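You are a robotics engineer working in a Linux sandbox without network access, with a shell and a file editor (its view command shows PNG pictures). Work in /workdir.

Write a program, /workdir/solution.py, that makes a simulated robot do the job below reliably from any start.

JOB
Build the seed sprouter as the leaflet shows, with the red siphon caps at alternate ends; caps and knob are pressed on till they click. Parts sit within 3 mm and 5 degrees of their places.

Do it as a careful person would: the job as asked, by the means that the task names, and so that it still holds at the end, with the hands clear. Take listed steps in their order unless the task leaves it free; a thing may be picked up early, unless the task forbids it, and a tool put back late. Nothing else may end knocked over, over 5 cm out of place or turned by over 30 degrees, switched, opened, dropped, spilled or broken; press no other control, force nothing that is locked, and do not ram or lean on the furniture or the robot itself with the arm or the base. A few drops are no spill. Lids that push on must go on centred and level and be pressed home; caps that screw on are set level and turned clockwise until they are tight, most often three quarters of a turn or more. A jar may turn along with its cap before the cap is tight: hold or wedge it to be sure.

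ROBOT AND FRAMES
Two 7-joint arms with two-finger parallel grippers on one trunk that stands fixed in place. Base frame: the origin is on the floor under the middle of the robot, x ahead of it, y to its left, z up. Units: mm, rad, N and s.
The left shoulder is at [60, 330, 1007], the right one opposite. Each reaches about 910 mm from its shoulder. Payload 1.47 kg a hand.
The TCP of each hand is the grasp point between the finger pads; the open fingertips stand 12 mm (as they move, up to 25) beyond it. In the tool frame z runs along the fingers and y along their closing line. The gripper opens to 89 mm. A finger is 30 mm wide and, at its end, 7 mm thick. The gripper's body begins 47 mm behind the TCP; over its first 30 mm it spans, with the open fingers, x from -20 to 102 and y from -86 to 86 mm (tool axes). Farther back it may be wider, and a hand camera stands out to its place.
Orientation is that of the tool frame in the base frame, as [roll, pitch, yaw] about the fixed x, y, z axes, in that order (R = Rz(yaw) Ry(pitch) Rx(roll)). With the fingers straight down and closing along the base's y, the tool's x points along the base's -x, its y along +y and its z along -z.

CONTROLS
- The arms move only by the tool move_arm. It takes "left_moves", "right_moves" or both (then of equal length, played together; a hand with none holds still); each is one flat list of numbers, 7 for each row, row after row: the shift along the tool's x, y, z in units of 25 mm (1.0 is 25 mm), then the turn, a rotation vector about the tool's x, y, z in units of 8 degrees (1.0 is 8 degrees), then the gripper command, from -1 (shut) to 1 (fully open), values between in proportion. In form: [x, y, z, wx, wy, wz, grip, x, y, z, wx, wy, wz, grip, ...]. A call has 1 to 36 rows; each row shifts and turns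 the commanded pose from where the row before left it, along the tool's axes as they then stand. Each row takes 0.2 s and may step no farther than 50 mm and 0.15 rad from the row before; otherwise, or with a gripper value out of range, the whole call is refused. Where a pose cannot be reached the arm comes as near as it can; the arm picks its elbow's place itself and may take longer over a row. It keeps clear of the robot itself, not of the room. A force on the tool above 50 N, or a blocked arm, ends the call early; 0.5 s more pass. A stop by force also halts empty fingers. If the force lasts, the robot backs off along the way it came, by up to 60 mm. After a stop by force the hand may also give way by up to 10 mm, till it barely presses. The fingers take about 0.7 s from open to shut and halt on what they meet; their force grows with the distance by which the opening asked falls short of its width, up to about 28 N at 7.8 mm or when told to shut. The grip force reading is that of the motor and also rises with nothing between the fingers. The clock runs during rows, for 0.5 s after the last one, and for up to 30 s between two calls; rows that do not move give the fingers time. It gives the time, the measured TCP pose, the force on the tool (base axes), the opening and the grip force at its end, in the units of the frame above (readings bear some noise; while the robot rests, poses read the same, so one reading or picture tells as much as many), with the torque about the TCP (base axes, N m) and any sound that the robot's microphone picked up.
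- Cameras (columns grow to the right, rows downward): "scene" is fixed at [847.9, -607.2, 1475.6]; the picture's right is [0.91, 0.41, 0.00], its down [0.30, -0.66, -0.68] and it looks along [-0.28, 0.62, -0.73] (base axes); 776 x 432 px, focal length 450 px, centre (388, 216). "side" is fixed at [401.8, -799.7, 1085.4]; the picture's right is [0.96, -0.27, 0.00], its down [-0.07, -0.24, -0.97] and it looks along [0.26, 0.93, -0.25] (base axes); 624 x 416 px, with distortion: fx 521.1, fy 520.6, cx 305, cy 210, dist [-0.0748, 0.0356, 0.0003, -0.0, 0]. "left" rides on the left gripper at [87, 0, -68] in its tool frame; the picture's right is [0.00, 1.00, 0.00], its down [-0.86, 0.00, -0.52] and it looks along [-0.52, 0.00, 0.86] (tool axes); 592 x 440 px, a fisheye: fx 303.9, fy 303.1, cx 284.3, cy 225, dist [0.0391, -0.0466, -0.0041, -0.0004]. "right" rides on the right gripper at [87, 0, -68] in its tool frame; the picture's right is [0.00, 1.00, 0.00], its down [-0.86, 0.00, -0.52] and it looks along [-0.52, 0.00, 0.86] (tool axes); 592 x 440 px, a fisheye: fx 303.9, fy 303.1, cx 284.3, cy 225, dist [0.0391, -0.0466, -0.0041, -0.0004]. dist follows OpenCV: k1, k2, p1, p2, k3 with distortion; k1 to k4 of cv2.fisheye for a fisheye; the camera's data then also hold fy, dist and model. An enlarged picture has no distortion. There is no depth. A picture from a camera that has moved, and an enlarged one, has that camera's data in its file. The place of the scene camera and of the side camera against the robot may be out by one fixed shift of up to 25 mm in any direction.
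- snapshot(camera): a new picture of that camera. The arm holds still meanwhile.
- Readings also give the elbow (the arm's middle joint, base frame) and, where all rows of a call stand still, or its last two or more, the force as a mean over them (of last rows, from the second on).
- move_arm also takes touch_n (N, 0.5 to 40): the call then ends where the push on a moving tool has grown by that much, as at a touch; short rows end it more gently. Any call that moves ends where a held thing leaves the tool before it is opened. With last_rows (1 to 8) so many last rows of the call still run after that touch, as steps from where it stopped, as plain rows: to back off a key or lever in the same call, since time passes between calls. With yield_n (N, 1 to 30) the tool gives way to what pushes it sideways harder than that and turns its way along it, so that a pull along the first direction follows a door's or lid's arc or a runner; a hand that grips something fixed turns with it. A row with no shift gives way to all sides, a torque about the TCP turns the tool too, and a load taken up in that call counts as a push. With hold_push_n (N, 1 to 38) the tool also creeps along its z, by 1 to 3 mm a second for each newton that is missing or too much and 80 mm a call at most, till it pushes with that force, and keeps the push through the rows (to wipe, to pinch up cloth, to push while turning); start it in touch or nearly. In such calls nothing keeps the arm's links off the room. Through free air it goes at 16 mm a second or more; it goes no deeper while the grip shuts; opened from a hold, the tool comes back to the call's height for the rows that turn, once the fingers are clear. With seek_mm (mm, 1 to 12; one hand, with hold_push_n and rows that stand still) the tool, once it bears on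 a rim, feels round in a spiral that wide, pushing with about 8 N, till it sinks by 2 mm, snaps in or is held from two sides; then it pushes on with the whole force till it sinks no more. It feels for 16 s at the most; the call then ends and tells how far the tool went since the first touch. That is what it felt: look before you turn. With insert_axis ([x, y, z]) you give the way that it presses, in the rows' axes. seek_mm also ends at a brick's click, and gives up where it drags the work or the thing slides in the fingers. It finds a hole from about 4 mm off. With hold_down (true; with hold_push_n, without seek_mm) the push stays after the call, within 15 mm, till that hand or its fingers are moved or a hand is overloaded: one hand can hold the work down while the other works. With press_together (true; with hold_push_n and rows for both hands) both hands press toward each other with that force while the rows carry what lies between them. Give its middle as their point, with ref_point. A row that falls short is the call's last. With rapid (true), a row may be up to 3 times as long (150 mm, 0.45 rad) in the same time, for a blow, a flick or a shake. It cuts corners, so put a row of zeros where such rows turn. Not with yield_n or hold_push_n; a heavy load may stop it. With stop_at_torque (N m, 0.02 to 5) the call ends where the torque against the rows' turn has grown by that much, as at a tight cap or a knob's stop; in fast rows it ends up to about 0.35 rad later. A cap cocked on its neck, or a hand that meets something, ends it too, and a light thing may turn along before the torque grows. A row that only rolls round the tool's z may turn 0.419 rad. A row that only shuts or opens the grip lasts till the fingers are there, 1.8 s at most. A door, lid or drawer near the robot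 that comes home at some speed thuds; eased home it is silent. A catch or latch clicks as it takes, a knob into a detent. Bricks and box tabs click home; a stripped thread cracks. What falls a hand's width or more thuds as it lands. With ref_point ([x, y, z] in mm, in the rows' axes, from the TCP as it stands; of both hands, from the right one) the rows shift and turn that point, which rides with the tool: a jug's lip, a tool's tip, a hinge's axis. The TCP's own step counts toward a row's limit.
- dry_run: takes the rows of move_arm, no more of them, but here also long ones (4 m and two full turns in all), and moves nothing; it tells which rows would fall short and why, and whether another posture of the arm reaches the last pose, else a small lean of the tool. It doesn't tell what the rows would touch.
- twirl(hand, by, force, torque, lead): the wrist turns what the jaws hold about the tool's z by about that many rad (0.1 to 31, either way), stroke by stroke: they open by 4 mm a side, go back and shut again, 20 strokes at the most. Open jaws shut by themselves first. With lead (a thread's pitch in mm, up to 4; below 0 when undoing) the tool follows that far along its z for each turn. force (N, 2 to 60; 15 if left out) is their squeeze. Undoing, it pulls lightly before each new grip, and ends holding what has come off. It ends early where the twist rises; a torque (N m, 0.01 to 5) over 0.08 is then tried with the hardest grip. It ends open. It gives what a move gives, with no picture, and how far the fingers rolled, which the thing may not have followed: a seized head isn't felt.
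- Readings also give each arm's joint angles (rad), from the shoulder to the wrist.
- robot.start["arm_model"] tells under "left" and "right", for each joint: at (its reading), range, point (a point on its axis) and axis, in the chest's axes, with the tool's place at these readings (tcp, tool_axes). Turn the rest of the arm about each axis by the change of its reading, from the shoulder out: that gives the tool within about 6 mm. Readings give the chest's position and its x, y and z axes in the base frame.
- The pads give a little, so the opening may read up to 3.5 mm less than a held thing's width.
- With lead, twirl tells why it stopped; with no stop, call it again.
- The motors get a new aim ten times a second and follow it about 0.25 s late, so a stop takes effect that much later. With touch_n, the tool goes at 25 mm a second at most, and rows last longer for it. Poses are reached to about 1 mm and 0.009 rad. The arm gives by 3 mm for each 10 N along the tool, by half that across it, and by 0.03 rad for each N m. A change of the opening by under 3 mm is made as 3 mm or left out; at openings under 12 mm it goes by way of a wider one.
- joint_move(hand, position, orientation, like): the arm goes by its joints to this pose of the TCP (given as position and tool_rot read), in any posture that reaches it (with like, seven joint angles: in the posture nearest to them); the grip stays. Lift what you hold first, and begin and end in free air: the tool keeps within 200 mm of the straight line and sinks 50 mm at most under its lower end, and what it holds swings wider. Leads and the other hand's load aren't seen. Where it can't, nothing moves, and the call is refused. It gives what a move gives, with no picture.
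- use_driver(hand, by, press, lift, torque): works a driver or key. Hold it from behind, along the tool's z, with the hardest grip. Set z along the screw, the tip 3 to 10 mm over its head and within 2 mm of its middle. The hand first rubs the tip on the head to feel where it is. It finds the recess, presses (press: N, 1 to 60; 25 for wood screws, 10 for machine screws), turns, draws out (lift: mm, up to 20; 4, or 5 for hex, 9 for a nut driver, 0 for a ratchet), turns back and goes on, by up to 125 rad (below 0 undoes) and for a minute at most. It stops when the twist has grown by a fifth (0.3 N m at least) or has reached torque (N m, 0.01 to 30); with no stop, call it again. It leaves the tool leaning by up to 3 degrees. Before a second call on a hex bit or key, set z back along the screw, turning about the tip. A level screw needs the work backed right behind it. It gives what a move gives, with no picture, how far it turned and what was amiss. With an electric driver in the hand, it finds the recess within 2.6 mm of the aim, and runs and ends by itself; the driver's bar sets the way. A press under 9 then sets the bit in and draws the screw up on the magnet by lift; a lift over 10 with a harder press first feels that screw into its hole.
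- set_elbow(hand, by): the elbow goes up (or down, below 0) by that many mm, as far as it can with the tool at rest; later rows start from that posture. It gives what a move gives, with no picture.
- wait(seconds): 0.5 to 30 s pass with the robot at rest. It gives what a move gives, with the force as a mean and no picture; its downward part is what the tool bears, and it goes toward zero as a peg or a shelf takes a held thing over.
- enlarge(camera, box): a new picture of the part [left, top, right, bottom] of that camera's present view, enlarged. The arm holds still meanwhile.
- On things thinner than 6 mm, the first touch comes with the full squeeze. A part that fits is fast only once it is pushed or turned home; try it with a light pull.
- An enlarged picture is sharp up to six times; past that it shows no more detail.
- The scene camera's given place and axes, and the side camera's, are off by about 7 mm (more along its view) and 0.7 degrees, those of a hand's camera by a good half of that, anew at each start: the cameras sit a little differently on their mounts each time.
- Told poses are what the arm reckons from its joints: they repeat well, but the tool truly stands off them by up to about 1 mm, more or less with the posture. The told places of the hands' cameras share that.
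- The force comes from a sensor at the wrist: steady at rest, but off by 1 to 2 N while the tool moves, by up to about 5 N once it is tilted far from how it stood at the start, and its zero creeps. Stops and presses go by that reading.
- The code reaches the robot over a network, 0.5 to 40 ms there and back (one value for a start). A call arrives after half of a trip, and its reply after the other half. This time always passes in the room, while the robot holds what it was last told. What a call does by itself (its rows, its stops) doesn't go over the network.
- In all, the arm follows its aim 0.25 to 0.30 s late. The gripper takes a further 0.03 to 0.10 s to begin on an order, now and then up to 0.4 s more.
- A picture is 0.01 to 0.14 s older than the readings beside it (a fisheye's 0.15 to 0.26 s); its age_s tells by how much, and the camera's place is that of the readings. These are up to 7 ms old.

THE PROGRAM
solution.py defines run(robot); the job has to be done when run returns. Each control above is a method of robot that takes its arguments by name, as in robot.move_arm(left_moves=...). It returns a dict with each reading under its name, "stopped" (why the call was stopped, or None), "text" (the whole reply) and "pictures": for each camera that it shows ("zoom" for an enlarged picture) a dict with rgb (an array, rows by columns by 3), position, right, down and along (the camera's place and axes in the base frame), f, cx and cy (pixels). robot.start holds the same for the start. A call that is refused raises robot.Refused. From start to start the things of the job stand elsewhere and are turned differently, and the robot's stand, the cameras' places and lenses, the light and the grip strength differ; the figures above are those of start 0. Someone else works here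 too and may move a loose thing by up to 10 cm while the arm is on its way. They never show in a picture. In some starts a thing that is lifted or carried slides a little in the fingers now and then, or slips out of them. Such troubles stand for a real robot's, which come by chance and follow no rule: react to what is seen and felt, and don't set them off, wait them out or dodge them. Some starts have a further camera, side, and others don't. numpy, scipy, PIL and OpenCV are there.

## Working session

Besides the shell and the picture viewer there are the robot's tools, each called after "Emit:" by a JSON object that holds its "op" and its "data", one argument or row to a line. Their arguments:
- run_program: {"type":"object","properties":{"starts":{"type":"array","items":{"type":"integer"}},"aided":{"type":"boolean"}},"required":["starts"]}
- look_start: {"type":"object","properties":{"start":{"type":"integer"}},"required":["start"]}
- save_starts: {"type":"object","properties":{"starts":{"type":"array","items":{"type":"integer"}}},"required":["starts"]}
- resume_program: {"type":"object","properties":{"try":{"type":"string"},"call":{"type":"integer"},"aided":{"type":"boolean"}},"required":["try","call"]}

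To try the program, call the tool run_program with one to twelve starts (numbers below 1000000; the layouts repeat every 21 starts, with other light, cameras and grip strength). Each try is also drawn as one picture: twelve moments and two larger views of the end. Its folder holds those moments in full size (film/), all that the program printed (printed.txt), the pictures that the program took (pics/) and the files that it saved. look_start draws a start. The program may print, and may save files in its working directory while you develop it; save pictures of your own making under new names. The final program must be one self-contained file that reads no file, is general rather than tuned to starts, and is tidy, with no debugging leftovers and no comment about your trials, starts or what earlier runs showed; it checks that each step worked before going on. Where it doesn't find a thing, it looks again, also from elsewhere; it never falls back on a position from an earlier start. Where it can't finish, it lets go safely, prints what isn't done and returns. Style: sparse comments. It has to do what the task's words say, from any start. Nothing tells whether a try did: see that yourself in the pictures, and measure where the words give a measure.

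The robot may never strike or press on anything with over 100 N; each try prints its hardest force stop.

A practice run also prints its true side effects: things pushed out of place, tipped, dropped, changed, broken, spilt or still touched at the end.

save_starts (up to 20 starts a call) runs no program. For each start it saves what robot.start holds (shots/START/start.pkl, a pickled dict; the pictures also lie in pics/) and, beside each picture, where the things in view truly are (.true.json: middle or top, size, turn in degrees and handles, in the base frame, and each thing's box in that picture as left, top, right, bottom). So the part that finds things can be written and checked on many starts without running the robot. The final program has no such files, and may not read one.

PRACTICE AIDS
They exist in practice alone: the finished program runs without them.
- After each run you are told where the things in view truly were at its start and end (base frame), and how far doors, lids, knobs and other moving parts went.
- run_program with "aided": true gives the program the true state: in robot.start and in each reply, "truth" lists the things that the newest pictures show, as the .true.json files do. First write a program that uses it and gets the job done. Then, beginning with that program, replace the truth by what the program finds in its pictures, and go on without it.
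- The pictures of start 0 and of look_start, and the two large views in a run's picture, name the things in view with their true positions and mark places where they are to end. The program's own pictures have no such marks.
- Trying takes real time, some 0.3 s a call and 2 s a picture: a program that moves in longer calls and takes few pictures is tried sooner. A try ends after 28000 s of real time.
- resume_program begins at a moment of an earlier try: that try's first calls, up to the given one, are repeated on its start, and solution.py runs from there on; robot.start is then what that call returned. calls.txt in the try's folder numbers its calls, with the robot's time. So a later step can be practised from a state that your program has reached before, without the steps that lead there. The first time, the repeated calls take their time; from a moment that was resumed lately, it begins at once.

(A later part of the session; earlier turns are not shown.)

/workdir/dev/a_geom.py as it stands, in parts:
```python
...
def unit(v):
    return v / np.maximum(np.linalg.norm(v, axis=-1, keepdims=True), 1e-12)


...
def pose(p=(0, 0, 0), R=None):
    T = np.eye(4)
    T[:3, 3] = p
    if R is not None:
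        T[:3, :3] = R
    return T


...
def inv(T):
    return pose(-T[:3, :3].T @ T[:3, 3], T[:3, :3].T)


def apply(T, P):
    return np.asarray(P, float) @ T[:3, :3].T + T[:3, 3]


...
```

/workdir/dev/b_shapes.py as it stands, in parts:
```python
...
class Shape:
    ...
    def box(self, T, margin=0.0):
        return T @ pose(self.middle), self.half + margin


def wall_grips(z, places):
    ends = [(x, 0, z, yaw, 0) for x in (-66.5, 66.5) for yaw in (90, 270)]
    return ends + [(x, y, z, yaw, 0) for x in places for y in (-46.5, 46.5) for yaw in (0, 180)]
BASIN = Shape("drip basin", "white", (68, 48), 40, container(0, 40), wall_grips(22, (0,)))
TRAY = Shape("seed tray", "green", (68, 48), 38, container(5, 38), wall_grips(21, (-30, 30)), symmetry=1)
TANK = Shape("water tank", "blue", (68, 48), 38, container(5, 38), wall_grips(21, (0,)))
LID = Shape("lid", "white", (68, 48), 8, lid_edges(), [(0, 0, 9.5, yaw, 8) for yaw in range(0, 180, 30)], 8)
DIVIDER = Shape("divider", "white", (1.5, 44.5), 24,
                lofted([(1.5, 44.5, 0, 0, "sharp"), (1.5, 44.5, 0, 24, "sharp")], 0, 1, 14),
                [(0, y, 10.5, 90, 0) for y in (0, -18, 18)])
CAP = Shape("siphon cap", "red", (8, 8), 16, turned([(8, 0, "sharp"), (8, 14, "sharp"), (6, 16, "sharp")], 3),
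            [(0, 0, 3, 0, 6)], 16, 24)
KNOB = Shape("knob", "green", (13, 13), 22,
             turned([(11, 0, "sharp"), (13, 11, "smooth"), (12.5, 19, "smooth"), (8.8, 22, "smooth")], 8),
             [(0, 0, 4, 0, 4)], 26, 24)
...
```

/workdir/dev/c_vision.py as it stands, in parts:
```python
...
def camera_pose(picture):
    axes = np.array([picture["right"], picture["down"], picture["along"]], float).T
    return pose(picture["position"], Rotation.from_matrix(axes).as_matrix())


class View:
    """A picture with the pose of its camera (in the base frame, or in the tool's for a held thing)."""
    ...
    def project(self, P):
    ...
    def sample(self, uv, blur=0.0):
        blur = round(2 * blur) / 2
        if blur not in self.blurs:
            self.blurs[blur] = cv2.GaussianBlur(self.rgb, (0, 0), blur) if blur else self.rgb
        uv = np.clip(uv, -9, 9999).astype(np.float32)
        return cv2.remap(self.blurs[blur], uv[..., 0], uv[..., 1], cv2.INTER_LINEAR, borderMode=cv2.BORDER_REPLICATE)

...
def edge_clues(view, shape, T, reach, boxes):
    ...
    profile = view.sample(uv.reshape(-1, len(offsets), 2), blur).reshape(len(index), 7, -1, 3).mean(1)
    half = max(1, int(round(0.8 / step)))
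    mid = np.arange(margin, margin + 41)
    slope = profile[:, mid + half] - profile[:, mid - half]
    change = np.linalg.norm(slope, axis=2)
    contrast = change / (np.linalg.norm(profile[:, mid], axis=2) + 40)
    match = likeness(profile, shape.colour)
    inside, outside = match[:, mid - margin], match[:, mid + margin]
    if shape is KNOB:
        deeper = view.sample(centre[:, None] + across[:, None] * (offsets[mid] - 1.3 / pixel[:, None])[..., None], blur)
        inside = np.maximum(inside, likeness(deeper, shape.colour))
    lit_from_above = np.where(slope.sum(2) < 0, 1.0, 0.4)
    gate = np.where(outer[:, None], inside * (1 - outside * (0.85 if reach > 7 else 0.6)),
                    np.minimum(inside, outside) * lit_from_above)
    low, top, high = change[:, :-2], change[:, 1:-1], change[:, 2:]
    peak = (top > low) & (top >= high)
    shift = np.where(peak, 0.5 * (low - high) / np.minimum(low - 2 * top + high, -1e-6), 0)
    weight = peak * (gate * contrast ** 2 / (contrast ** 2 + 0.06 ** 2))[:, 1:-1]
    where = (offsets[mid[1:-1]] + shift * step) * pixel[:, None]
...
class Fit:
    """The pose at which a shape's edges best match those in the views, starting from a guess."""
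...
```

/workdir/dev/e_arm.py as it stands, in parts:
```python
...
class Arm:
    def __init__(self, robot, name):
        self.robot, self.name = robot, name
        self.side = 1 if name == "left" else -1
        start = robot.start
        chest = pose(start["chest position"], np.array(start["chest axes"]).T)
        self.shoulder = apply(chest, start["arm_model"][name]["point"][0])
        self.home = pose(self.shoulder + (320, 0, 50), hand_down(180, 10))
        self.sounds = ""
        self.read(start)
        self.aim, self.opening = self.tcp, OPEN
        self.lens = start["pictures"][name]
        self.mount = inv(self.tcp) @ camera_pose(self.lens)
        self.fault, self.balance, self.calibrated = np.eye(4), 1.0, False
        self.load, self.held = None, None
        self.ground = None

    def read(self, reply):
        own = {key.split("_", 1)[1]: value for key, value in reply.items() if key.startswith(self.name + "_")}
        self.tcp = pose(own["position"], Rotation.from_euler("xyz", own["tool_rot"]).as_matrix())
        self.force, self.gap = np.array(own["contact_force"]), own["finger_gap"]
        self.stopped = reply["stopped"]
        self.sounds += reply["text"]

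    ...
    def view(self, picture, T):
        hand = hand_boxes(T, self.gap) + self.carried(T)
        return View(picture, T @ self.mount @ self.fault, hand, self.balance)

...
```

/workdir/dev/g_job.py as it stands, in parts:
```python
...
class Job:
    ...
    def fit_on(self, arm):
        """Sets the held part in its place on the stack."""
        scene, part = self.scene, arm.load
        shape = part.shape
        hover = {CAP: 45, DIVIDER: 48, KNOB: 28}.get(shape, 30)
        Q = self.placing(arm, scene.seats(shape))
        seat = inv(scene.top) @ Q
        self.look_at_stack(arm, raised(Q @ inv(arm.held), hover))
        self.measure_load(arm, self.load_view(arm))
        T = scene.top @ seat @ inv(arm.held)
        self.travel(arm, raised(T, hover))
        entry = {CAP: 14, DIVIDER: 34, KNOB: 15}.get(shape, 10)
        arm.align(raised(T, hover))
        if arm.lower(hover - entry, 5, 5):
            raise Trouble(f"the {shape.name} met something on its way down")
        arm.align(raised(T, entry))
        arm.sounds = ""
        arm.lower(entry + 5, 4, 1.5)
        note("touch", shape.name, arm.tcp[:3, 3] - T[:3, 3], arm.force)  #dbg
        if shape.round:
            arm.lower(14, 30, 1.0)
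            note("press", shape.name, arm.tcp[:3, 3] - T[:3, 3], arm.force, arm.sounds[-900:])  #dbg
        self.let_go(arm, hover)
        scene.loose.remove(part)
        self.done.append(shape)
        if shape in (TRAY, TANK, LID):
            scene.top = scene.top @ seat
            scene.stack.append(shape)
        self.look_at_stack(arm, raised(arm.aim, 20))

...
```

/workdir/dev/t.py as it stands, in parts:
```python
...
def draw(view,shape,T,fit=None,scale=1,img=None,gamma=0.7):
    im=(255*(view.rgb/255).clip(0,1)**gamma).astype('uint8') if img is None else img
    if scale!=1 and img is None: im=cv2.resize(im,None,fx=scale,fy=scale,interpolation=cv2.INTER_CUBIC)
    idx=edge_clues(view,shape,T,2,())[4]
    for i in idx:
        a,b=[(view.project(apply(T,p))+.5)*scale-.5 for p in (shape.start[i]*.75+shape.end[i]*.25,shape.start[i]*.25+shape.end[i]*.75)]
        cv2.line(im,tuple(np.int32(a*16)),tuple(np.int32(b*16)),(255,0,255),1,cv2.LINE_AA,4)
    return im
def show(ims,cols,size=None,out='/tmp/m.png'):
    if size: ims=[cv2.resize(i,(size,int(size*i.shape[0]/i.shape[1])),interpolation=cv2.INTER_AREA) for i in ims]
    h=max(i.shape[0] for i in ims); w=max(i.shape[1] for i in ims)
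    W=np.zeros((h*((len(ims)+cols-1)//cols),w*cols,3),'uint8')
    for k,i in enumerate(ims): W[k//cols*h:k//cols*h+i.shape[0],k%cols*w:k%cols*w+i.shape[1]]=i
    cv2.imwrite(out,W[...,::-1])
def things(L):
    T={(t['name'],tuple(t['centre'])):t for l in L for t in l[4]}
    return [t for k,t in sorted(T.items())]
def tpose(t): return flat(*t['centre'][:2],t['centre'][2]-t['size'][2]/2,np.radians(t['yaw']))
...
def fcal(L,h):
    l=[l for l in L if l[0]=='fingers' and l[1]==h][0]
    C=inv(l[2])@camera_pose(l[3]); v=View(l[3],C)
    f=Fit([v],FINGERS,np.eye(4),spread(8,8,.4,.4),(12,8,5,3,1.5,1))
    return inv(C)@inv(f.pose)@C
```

View /workdir/runs/007_start2/film.png

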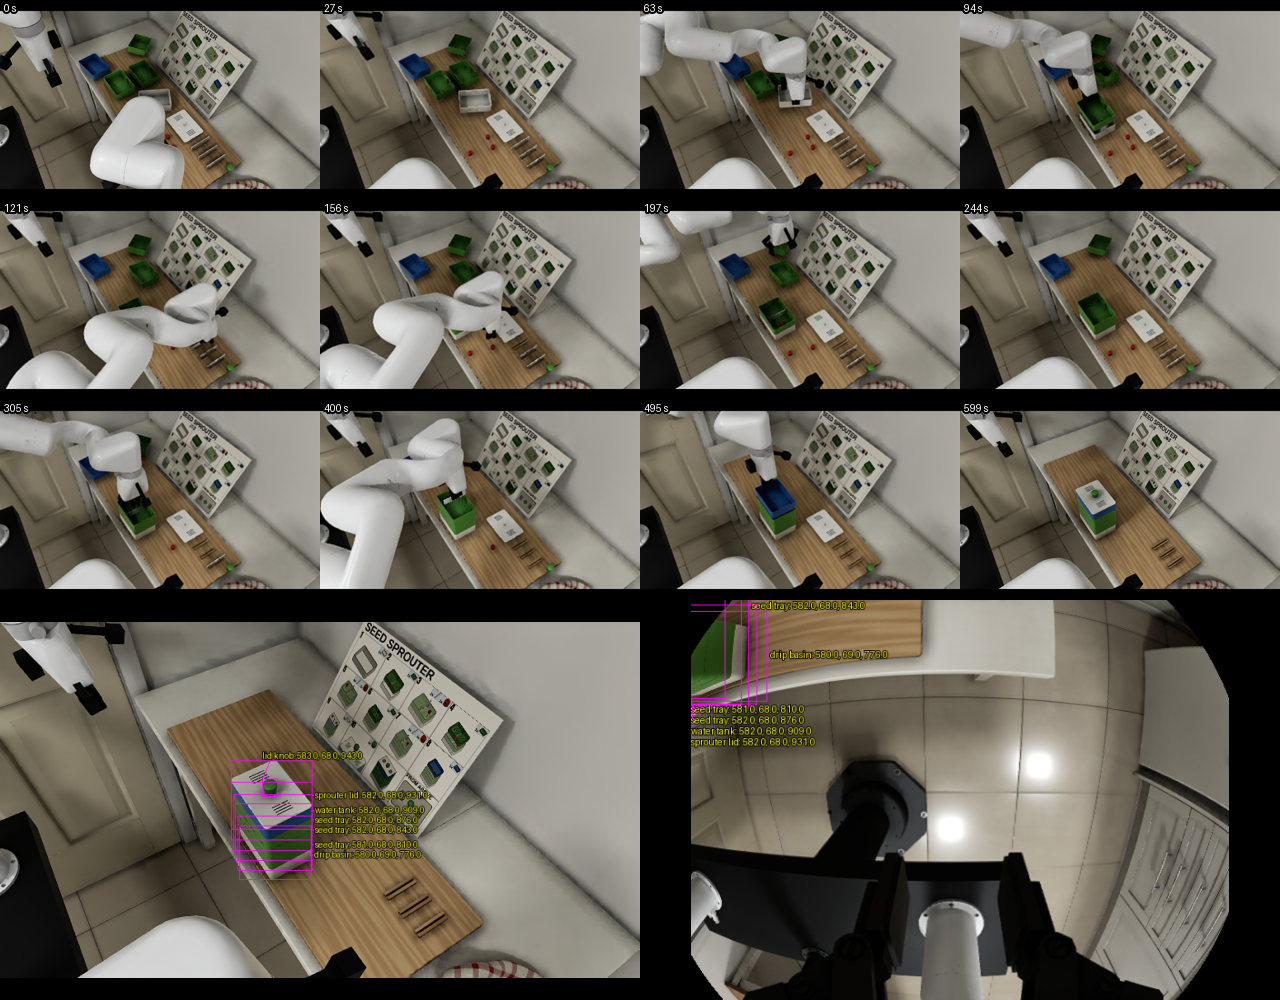

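```bash
cd /workdir; cat >> dev/t.py <<'E'
DEG=np.array(D)
def note(*a,**k): pass
SH={s.name:s for s in (BASIN,TRAY,TANK,LID,DIVIDER,CAP,KNOB)}
def load(run):
    return pickle.load(open(glob.glob(f'/workdir/runs/{run}/log.pkl')[0],'rb'))
def pic(L,call):
    p=dict(list(L['calls'][call][2]['pictures'].values())[0]); p['rgb']=cv2.imdecode(p['rgb'],1); return p
def fitview(L,i):
    f=L['fits'][i]; return View(pic(L,f['call']),f['camera'],f['hand']),SH[f['shape']],f['pose']
def drawfit(L,i,size=500,crop=None):
    v,sh,T=fitview(L,i); im=draw(v,sh,T,scale=2)
    if crop:
        c=(v.project(apply(T,sh.middle))*2).astype(int); x,y=np.clip(c-crop,0,np.array(im.shape[1::-1])-2*crop); im=im[y:y+2*crop,x:x+2*crop]
    im=cv2.resize(im,(size,int(size*im.shape[0]/im.shape[1])),interpolation=cv2.INTER_AREA)
    cv2.putText(im,'%d %s'%(i,L['fits'][i]['line'][:34]),(4,14),0,.45,(255,255,0),1); return im
E
cat > /tmp/z.py <<'E'
exec(open('/workdir/dev/t.py').read())
L=load('007_start2')
for i,(n,kw,r) in enumerate(L['calls']):
    if 'heard' in r.get('text',''): print(i+1,n,r['text'].split('heard')[1], r.get('heard'), [k for k in r if 'left' not in k and 'right' not in k])
print(L['calls'][119][2]['stopped'])
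print(L['calls'][119][2]['text'][:400])
E
python3 /tmp/z.py; grep -v '^[a-z]' runs/007_start2/notes.txt | awk '$1>=111 && $1<=123 || $1>=200&&$1<=211 || $1>=289&&$1<=303' | cut -c1-150;  grep -v '^[a-z]' runs/007_start2/notes.txt | grep -v ' move ' | awk '$1>=303' | cut -c1-150
```

```text
209 move_arm : snap snap ['stopped', 'text', 't', 'chest position', 'chest axes', 'heard', 'truth', 'pictures']
302 move_arm : snap snap ['stopped', 'text', 't', 'chest position', 'chest axes', 'heard', 'truth', 'pictures']
None
t: 182.5
left_position: [380.8, 330.1, 1057.3]
left_tool_rot: [-3.142, -0.171, -0.002]
left_contact_force: [0.0, 0.0, -0.6]
left_moment: [-0.01, -0.02, 0.0]
left_finger_gap: 18.0
left_grasp_force: 0.0
left_joint angles: [0.565, -0.768, -0.398, 2.412, -0.326, 1.299, 0.311]
left_elbow: [-71.1, 438.0, 1251.1]
right_position: [579.5, 25.0, 824.4]
right_tool_rot: [3.14, -0.005, 1.574]
right_contact_for
111 stack seed tray 0.57 139 [579.4 67.9 790.6] [0.1 1.1 0.4 -0.0 0.1 0.1] <21>
112 load siphon cap 0.16 32 15.90 [-1.0 -0.0 -0.3 -0.0 -0.0 0.0] <22>
113 move right [579.3 24.7 870.6] [-0.0 -0.1 -0.1 -0.3 0.1 -0.1] [0.5 0.3 0.2] 15.90 None {}
114 move right [579.3 24.7 839.6] [-0.0 0.3 -0.2 -0.3 0.0 -0.1] [0.2 0.2 0.2] 15.90 None {touch_n: 5}
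115 move right [579.0 24.8 839.4] [0.4 -0.5 -0.3 -0.6 0.1 -0.2] [0.5 0.4 0.1] 15.90 None {}
116 move right [579.8 24.3 839.2] [0.2 -0.1 -0.8 -0.2 0.0 -0.3] [0.3 0.4 0.0] 15.90 None {}
117 move right [579.4 24.5 838.8] [-0.1 0.1 -0.1 -0.1 0.3 0.1] [0.3 0.4 0.1] 15.90 None {}
118 move right [579.1 24.8 839.5] [0.3 -0.3 -0.3 -0.1 -0.1 -0.1] [0.4 0.1 -0.1] 15.90 None {}
119 move right [579.1 24.8 820.5] [0.3 -0.3 -13.2 -0.1 -0.1 -0.1] [0.1 0.1 0.4] 15.90 stopped in row 7 (right hand): the force on the tool changed by 
119 touch siphon cap [-0.4 0.4 8.1] [0.1 0.1 0.4]
120 move right [578.9 25.1 819.7] [-0.1 0.6 -4.7 -0.2 0.2 0.0] [-1.2 -0.2 6.6] 15.60 None {touch_n: 30}
120 press siphon cap [0.2 0.3 -1.2] [-1.2 -0.2 6.6] n the tool changed by as much as was asked; the commanded pose now lies on the row's line, as far 
121 move right [579.5 25.0 824.4] [0.1 -0.1 -0.5 0.0 0.1 0.0] [0.0 0.4 0.0] 30.90 None {}
122 move right [579.5 25.0 869.4] [-0.6 -0.7 4.6 0.0 0.1 0.0] [0.3 0.4 -0.2] 30.90 None {}
123 move right [518.7 64.2 924.8] [-0.2 -0.2 -0.8 -0.0 -0.1 -0.0] [0.4 0.4 0.0] 30.90 None {}
200 load siphon cap 0.23 30 15.90 [-0.0 0.3 -0.0 -0.1 -0.2 0.0] <41>
201 move left [579.8 111.6 904.1] [0.2 0.9 0.3 0.1 0.2 -0.4] [-0.3 -0.2 -0.3] 15.90 None {}
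202 move left [580.7 111.8 904.5] [0.0 1.3 1.0 0.1 0.4 -0.3] [-0.3 0.0 -0.1] 15.90 None {}
203 move left [581.1 111.6 905.1] [0.0 1.0 0.6 0.2 0.6 -0.2] [-0.2 -0.1 -0.2] 15.90 None {}
204 move left [580.7 111.6 904.7] [0.1 0.5 0.2 0.1 0.0 -0.2] [-0.3 0.1 0.0] 15.90 None {}
205 move left [580.3 111.8 904.3] [-0.1 1.0 0.6 0.1 0.2 -0.1] [-0.3 0.0 -0.1] 15.90 None {}
206 move left [580.3 111.8 873.3] [0.2 1.0 0.3 0.1 0.2 -0.1] [-0.4 0.0 -0.1] 15.90 None {touch_n: 5}
207 move left [580.8 111.8 873.5] [0.2 1.3 0.3 0.2 0.4 0.0] [-0.4 0.0 0.0] 15.90 None {}
208 move left [580.8 111.8 854.5] [0.1 0.3 -4.6 0.2 0.4 0.0] [-0.3 0.1 0.2] 15.90 stopped in row 13 (left hand): the force on the tool changed by as m
208 touch siphon cap [0.7 0.1 -0.0] [-0.3 0.1 0.2]
209 move left [580.5 111.7 845.1] [0.6 -1.1 -11.1 0.2 0.2 -0.1] [-7.1 2.9 18.5] 15.90 None {touch_n: 30}
209 press siphon cap [1.8 -0.4 -2.9] [-7.1 2.9 18.5] nged by as much as was asked; the commanded pose now lies on the row's line, as far along as the 
210 move left [581.6 111.2 856.2] [-0.2 0.1 -0.2 0.0 0.0 0.0] [-0.2 0.0 -0.1] 31.20 None {}
211 move left [581.6 111.2 901.2] [-0.7 1.3 11.6 -0.4 -0.3 0.0] [-0.1 0.1 -0.1] 31.20 None {}
289 load siphon cap 0.20 32 15.60 [-0.3 0.2 -0.5 -0.1 0.1 -0.0] <60>
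290 move right [581.2 24.2 936.3] [-0.4 -1.5 0.1 -0.3 0.0 -0.1] [0.3 0.9 -0.3] 15.60 None {}
291 move right [582.8 24.5 936.5] [-0.0 -1.2 0.5 -0.3 0.4 -0.3] [0.5 0.8 0.0] 15.60 None {}
292 move right [582.5 24.2 936.8] [0.5 -1.0 0.7 -0.3 -0.0 -0.4] [0.4 0.5 -0.1] 15.60 None {}
293 move right [582.2 23.7 937.0] [0.0 -1.3 0.8 0.0 -0.2 -0.1] [0.6 0.6 0.1] 15.60 None {}
294 move right [582.5 24.1 937.1] [0.3 -1.3 -0.2 -0.4 0.1 -0.2] [0.3 0.4 0.0] 15.60 None {}
295 move right [582.5 24.1 906.1] [0.5 -1.2 -0.0 -0.4 0.1 -0.2] [0.3 0.6 -0.1] 15.60 None {touch_n: 5}
296 move right [582.4 23.7 905.3] [-0.1 -1.5 0.2 -0.1 0.1 -0.4] [0.4 0.5 0.1] 15.60 None {}
297 move right [582.8 24.3 905.5] [0.4 -1.2 0.4 -0.4 -0.1 -0.0] [0.3 0.7 -0.1] 15.60 None {}
298 move right [582.4 23.7 905.7] [0.1 -1.2 0.4 -0.1 -0.1 -0.2] [0.4 0.5 -0.2] 15.60 None {}
299 move right [582.4 24.1 905.7] [-0.3 -1.2 0.5 0.1 -0.1 -0.3] [0.4 0.5 -0.2] 15.60 None {}
300 move right [582.4 24.1 886.7] [0.7 -1.8 -13.1 -0.2 0.3 -0.3] [0.5 0.4 -0.2] 15.60 stopped in row 7 (right hand): the force on the tool changed by 
300 touch siphon cap [-0.4 0.5 8.5] [0.5 0.4 -0.2]
301 move right [580.8 24.7 885.8] [0.5 0.5 -5.8 -0.3 0.0 0.0] [-1.4 -0.4 8.1] 15.60 None {touch_n: 30}
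301 press siphon cap [0.2 0.9 0.3] [-1.4 -0.4 8.1] n the tool changed by as much as was asked; the commanded pose now lies on the row's line, as far a
302 move right [581.4 25.1 891.6] [-0.2 -0.1 -0.3 0.1 0.0 -0.0] [0.3 0.4 -0.1] 30.90 None {}
303 move right [581.4 25.1 936.6] [0.0 -0.5 5.9 0.1 0.0 -0.0] [0.6 0.4 -0.2] 30.90 None {}
305 stack seed tray 0.58 163 [582.2 68.4 856.6] [-0.6 0.7 -0.1 0.1 -0.0 0.1] <61>
308 refit water tank 0.69 160 [561.8 459.5 755.9] [-0.1 0.6 -0.0 0.9 -0.5 -0.2] <62>
308 take water tank left 0.00 [552.0 525.3 802.0]
310 refit water tank 0.50 153 [562.0 460.5 756.1] [1.0 -0.4 0.2 -0.2 -0.3 -0.0] <63>
314 gripped 2.70 [-0.1 0.2 -0.2] [0.2 -0.1 0.1 0.1 0.1 0.4]
316 load water tank 0.56 119 2.70 [0.1 -0.0 0.1 0.2 0.0 0.3] <64>
318 stack seed tray 0.75 102 [581.8 68.5 856.8] [-0.1 -0.4 0.2 0.0 -0.0 -0.2] <65>
319 load water tank 0.65 120 2.70 [-0.0 -0.4 -0.1 0.2 -0.1 -0.1] <66>
329 touch water tank [0.4 0.1 0.7] [-0.4 0.2 -0.1]
333 stack water tank 0.55 153 [581.4 67.7 888.9] [-0.7 0.4 -0.9 -0.1 -0.1 -0.1] <67>
336 refit lid 0.73 94 [733.2 -48.0 756.4] [1.0 -0.6 -0.7 -0.1 0.7 0.1] <68>
336 take lid right 16.00 [734.0 -47.3 794.2]
338 refit lid 0.67 85 [733.5 -47.6 756.4] [0.4 -0.3 0.0 -0.2 0.1 0.0] <69>
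341 felt 0.05 756.45 [0.1 0.5 0.7]
341 refit lid 0.69 85 [733.6 -47.6 756.8] [-0.0 -0.1 0.3 -0.2 -0.2 -0.0] <70>
345 gripped 8.10 [0.2 0.5 -0.4] [0.3 -0.4 -0.2 -0.0 -0.0 -0.0]
347 load lid 0.65 90 8.10 [-0.2 -0.0 0.0 -0.0 -0.2 0.3] <71>
349 stack water tank 0.41 138 [581.6 67.8 888.8] [0.0 -0.2 -0.0 0.1 0.0 0.2] <72>
350 load lid 0.69 91 8.10 [0.0 0.1 -0.0 0.2 -0.2 -0.0] <73>
361 touch lid [-0.2 -0.2 0.7] [0.3 0.5 0.1]
365 stack lid 0.69 103 [580.8 66.8 922.6] [-1.0 0.7 0.8 0.0 -0.1 0.1] <74>
367 refit knob 0.66 40 [759.8 -286.1 757.0] [1.4 1.2 -0.9 0.8 -1.4 0.0] <75>
367 take knob right 8.00 [759.4 -286.4 788.1]
369 refit knob 0.74 40 [760.1 -286.5 757.1] [0.3 -0.3 0.1 -0.2 1.1 -0.0] <76>
375 felt -2.85 754.26 [0.1 0.5 0.5]
375 refit knob 0.52 40 [758.6 -286.9 754.9] [-1.5 -0.5 0.7 -0.3 -0.5 -0.0] <77>
377 gripped 25.50 [0.4 0.4 -0.1] [0.1 -0.1 0.1 0.0 -0.2 -0.0]
379 load knob 0.56 40 25.50 [1.3 0.1 -1.1 0.3 0.6 0.0] <78>
381 stack lid 0.73 102 [580.9 67.0 922.4] [0.2 -0.1 -0.2 0.0 0.1 -0.0] <79>
382 load knob 0.77 37 25.50 [0.4 0.4 -0.3 -0.3 -1.1 -0.0] <80>
393 touch knob [1.1 0.4 2.5] [0.4 0.4 0.9]
394 press knob [1.5 1.1 1.7] [-1.8 -1.5 16.2] nged by as much as was asked; the commanded pose now lies on the row's line, as far along as the tool go
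398 stack lid 0.66 94 [581.7 67.7 922.7] [0.7 -0.8 0.3 0.0 0.1 -0.1] <81>
```

```bash
cd /workdir; cat > /tmp/z.py <<'E'
exec(open('/workdir/dev/t.py').read())
L=load('007_start2')
show([drawfit(L,i,500) for i in (18,20,22,41,12,14,34,53,11)],3)
E
python3 /tmp/z.py
```

```text
(no output)
```

View /tmp/m.png

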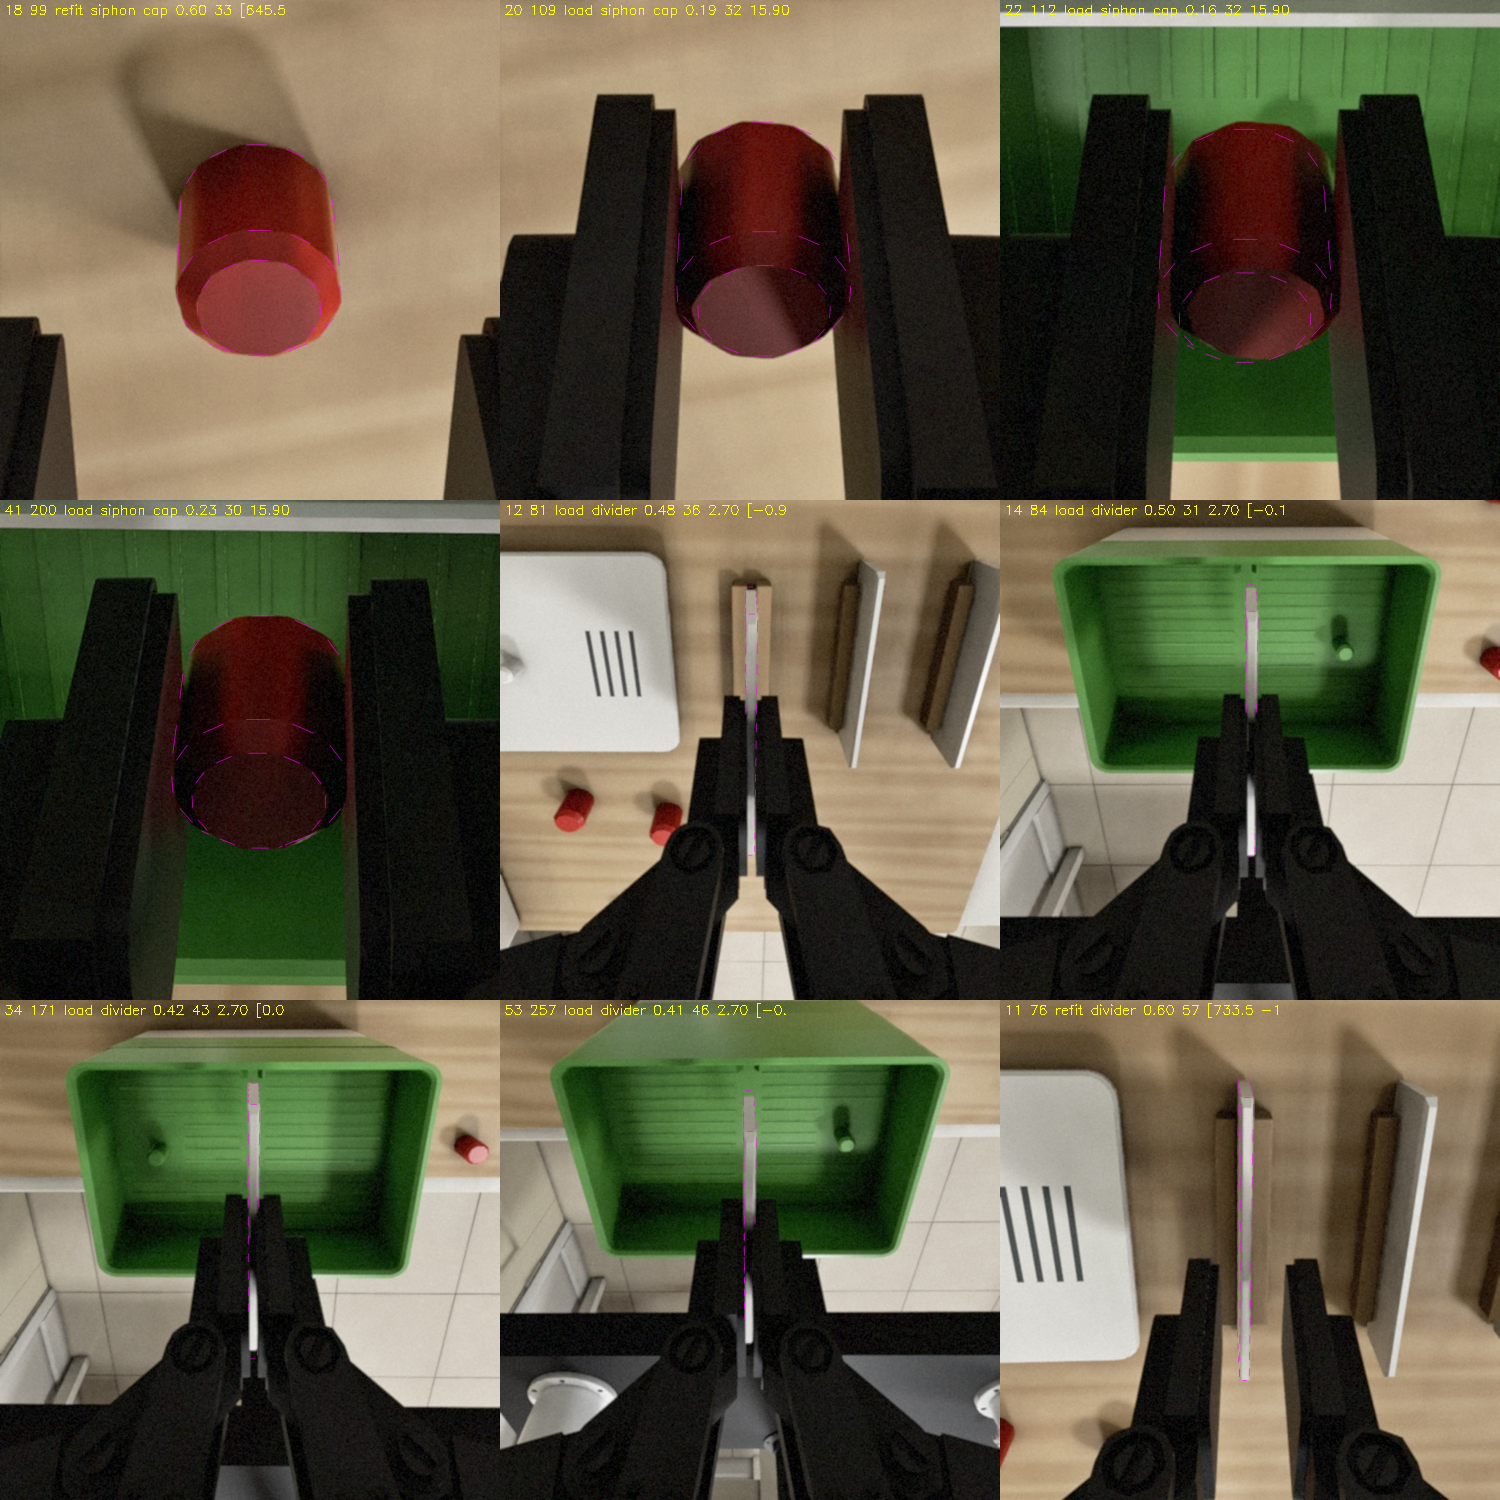

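```bash
cd /workdir; cat > /tmp/z.py <<'E'
exec(open('/workdir/dev/t.py').read())
L=load('007_start2')
show([drawfit(L,i,500) for i in (75,76,80,27,28,72,73,81,59)],3)
E
python3 /tmp/z.py
```

```text
(no output)
```

View /tmp/m.png

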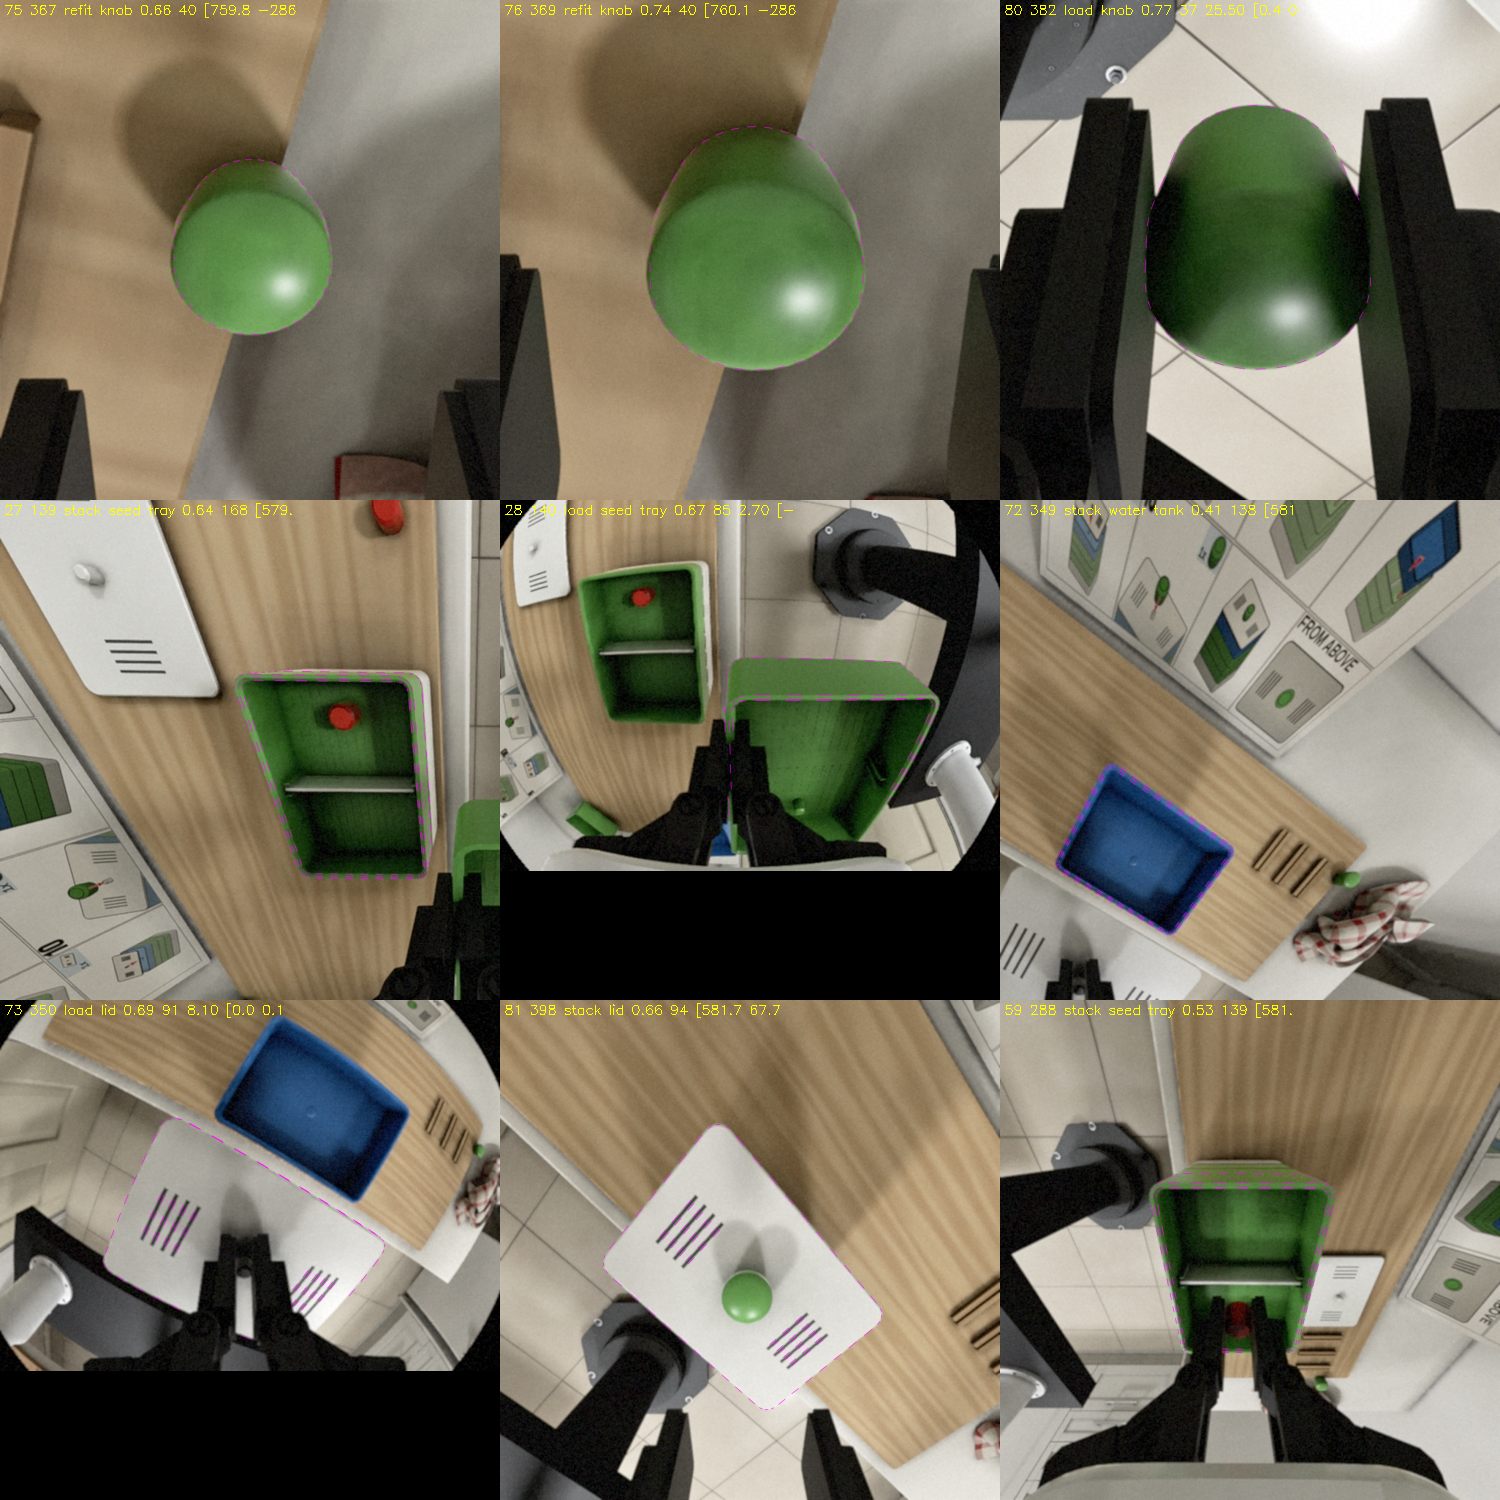

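```bash
cd /workdir; cat > /tmp/z.py <<'E'
exec(open('/workdir/dev/t.py').read())
from scipy.optimize import least_squares
L=load('007_start2')
groups=[[fitview(L,i)[0] for i in (75,76)]]; P0=[fitview(L,76)[2][:3,3]]
for s in (0,4):
    M=pickle.load(open(f'/workdir/runs/006_start{s}/log.pkl','rb')); X=fcal(M,'right')
    groups.append([View(l[3],camera_pose(l[3])@X) for l in M if l[0]=='lid knob'])
    P0.append(tpose([t for t in things(M) if t['name']=='lid knob'][0])[:3,3])
v,sh,T=fitview(L,80); v.camera=inv(T)@v.camera; v.eye=v.camera[:3,3]; groups.append([v]); P0.append(np.zeros(3))
rays=[]
for g,(vs,p) in enumerate(zip(groups,P0)):
    for v in vs:
        rgb=cv2.GaussianBlur(v.rgb,(0,0),1.2); lg=np.log(rgb+8); m=(lg[...,1]-lg[...,0]>0.05)&(lg[...,1]-lg[...,2]>0.08)
        n,lab,st,_=cv2.connectedComponentsWithStats(m.astype('uint8')); k=1+st[1:,4].argmax()
        c=max(cv2.findContours((lab==k).astype('uint8'),cv2.RETR_EXTERNAL,cv2.CHAIN_APPROX_NONE)[0],key=len)[::8,0].astype(float)
        ctr=c.mean(0); d=unit(c-ctr)
        # refine to max gradient
        off=np.arange(-6,7,.5); prof=v.sample(c[:,None]+d[:,None]*off[:,None],1.0); gr=np.linalg.norm(prof[:,2:]-prof[:,:-2],axis=2); c=c+d*off[1:-1][gr.argmax(1)][:,None]
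        c=c[gr.max(1)>8]
        pc=v.picture; r=unit(np.c_[(c[:,0]+.5-pc['cx'])/pc['f'],(c[:,1]+.5-pc['cy'])/pc['f'],np.ones(len(c))])@v.camera[:3,:3].T
        rays.append((g,v.eye,r))
def res(x):
    prof=np.array([(x[0],0),(13,x[1]),(x[2],x[3]),(x[4],21.5),(0,22)])
    zs=np.linspace(0,22,221); rz=np.interp(zs,prof[:,1],prof[:,0]); o=[]
    for j,(g,e,r) in enumerate(rays):
        p=P0[g]+np.r_[x[5+3*g:8+3*g]]+np.r_[x[17+2*j:19+2*j],0]
        t=(p[2]+zs-e[2])/r[:,2:3]; xy=e[:2]+t[...,None]*r[:,None,:2]-p[:2]
        o.append((np.linalg.norm(xy,axis=2)-rz).min(1))
    zs_=[P0[g][2]+x[7+3*g]-z for g,z in enumerate((755.8,756,756,0))]
    return np.concatenate(o+[np.array(zs_)*[1,.5,.5,.5],x[17:]*1.0])
x0=np.r_[10.5,14,12,19,7,np.zeros(12+2*len(rays))]
r=least_squares(res,x0,loss='soft_l1',f_scale=.1,diff_step=None,x_scale=1,jac='3-point'); print(r.x[:5],r.x[5:17].reshape(4,3)+P0,np.median(abs(r.fun)))
E
python3 /tmp/z.py
```

```text
[10.46 11.94 12.85 19.72  7.  ] [[ 759.73 -286.34  755.76]
 [ 815.33 -298.39  755.06]
 [ 650.56 -155.73  755.9 ]
 [   3.15    1.71    2.5 ]] 0.06820491386907257
```

```bash
cd /workdir; python3 - <<'E'
p='dev/b_shapes.py'; s=open(p).read()
s=s.replace('[(11, 0, "sharp"), (13, 11, "smooth"), (12.5, 19, "smooth"), (8.8, 22, "smooth")]','[(10.5, 0, "sharp"), (13, 12, "smooth"), (12.8, 19.5, "smooth"), (8, 21.7, "smooth")]')
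s=s.replace('''        return T @ pose(self.middle), self.half + margin
''','''        return T @ pose(self.middle), self.half + margin

    def corners(self, T):
        return apply(T, self.middle + self.half * list(itertools.product((-1, 1), repeat=3)))
''')
open(p,'w').write(s)
p='dev/c_vision.py'; s=open(p).read()
s=s.replace('''    if shape is KNOB:
        deeper = view.sample(centre[:, None] + across[:, None] * (offsets[mid] - 1.3 / pixel[:, None])[..., None], blur)
''','''    if shape.round:
        deeper = offsets[mid] - shape.half[0] / 10 / pixel[:, None]
        deeper = view.sample(centre[:, None] + across[:, None] * deeper[..., None], blur)
''')
open(p,'w').write(s)
E
cat > /tmp/z.py <<'E'
exec(open('/workdir/dev/t.py').read())
L=load('007_start2')
def tcp_at(L,call,h):
    while True:
        r=L['calls'][call][2]
        if h+'_position' in r: return pose(r[h+'_position'],Rotation.from_euler('xyz',r[h+'_tool_rot']).as_matrix())
        call-=1
ims=[]
for i,f in enumerate(L['fits']):
    if 'load' in f['line'] and f['shape'] in('siphon cap','knob','divider'):
        v,sh,T=fitview(L,i)
        h=min(('left','right'),key=lambda h:np.linalg.norm(tcp_at(L,f['call'],h)[:3,3]-T[:3,3])); tcp=tcp_at(L,f['call'],h)
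        held=inv(tcp)@T
        R,p=held[:3,:3],held[:3,3]-(0,0,18); carry=np.block([[R,np.cross(p,R.T).T],[0*R,R]])
        o=''
        for sig in (np.r_[1.5,.4,.7,np.radians([.7,2.5,.7])],np.r_[4,.4,4,np.radians([.7,10,.7])]):
            fit=Fit([v],sh,T,carry.T@np.diag(1/sig**2)@carry,(5,3,1.5,1.0))
            H=inv(tcp)@fit.pose; o+=' | %.2f m%.1f %s pitch %.1f'%(fit.score,fit.merit,apply(H,sh.middle),np.degrees(np.arctan2(H[0,2],-H[2,2])))
        print(i,sh.name,apply(held,sh.middle),o)
E
python3 /tmp/z.py
```

```text
12 divider [-1.   -0.21 25.28]  | 0.47 m34.8 [-1.   -0.21 25.26] pitch 8.0 | 0.63 m37.9 [-0.84 -0.17 23.2 ] pitch 4.7
14 divider [-1.08 -0.04 25.23]  | 0.49 m33.2 [-1.05 -0.04 25.19] pitch 8.1 | 0.55 m33.4 [-3.18  0.02 27.3 ] pitch 9.9
20 siphon cap [ 0.    0.17 19.88]  | 0.43 m23.8 [ 0.53 -0.13 19.3 ] pitch 0.5 | 0.43 m25.4 [ 0.77 -0.14 19.07] pitch 0.7
22 siphon cap [-0.97  0.14 19.59]  | 0.29 m13.6 [-0.48  0.15 19.39] pitch 0.4 | 0.33 m14.1 [ 1.63  0.32 17.88] pitch -7.7
32 divider [-0.37 -0.31 25.58]  | 0.64 m36.4 [-0.39 -0.32 25.5 ] pitch 10.7 | 0.61 m35.2 [ 0.05 -0.35 24.51] pitch 10.9
34 divider [-0.44  0.57 25.59]  | 0.65 m36.9 [-0.39  0.69 25.56] pitch 11.2 | 0.58 m35.1 [ 1.08  0.66 25.83] pitch 7.9
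39 siphon cap [-0.22 -0.04 19.8 ]  | 0.32 m17.3 [ 0.03  0.31 19.57] pitch 0.1 | 0.33 m17.6 [ 0.12  0.29 19.47] pitch 0.1
41 siphon cap [-0.24  0.22 19.76]  | 0.39 m21.3 [ 0.16  0.36 19.28] pitch 0.6 | 0.39 m21.8 [ 0.34  0.38 19.08] pitch 0.8
51 divider [ 0.94  0.11 23.86]  | 0.43 m29.5 [ 0.93  0.15 23.87] pitch 0.2 | 0.47 m33.6 [-0.55  0.19 25.32] pitch 1.1
53 divider [ 0.84  0.35 23.78]  | 0.40 m35.4 [ 0.88  0.44 23.75] pitch 0.2 | 0.41 m38.3 [ 1.58  0.43 23.08] pitch -0.2
58 siphon cap [-0.13  0.16 19.72]  | 0.58 m35.8 [ 0.06  0.14 19.54] pitch 0.4 | 0.57 m34.6 [ 0.11  0.14 19.5 ] pitch 0.4
60 siphon cap [-0.44  0.34 19.26]  | 0.39 m17.4 [ 0.14  0.88 18.97] pitch 0.7 | 0.34 m16.5 [ 0.21  0.69 18.88] pitch 3.2
78 knob [-2.03  0.04 18.64]  | 0.56 m40.1 [-1.78  0.22 19.  ] pitch 6.1 | 0.54 m40.2 [-1.59  0.22 18.88] pitch 7.0
80 knob [-1.62  0.41 18.3 ]  | 0.69 m48.0 [-1.44  0.42 18.94] pitch 8.7 | 0.68 m48.5 [-1.37  0.38 18.93] pitch 9.4
```

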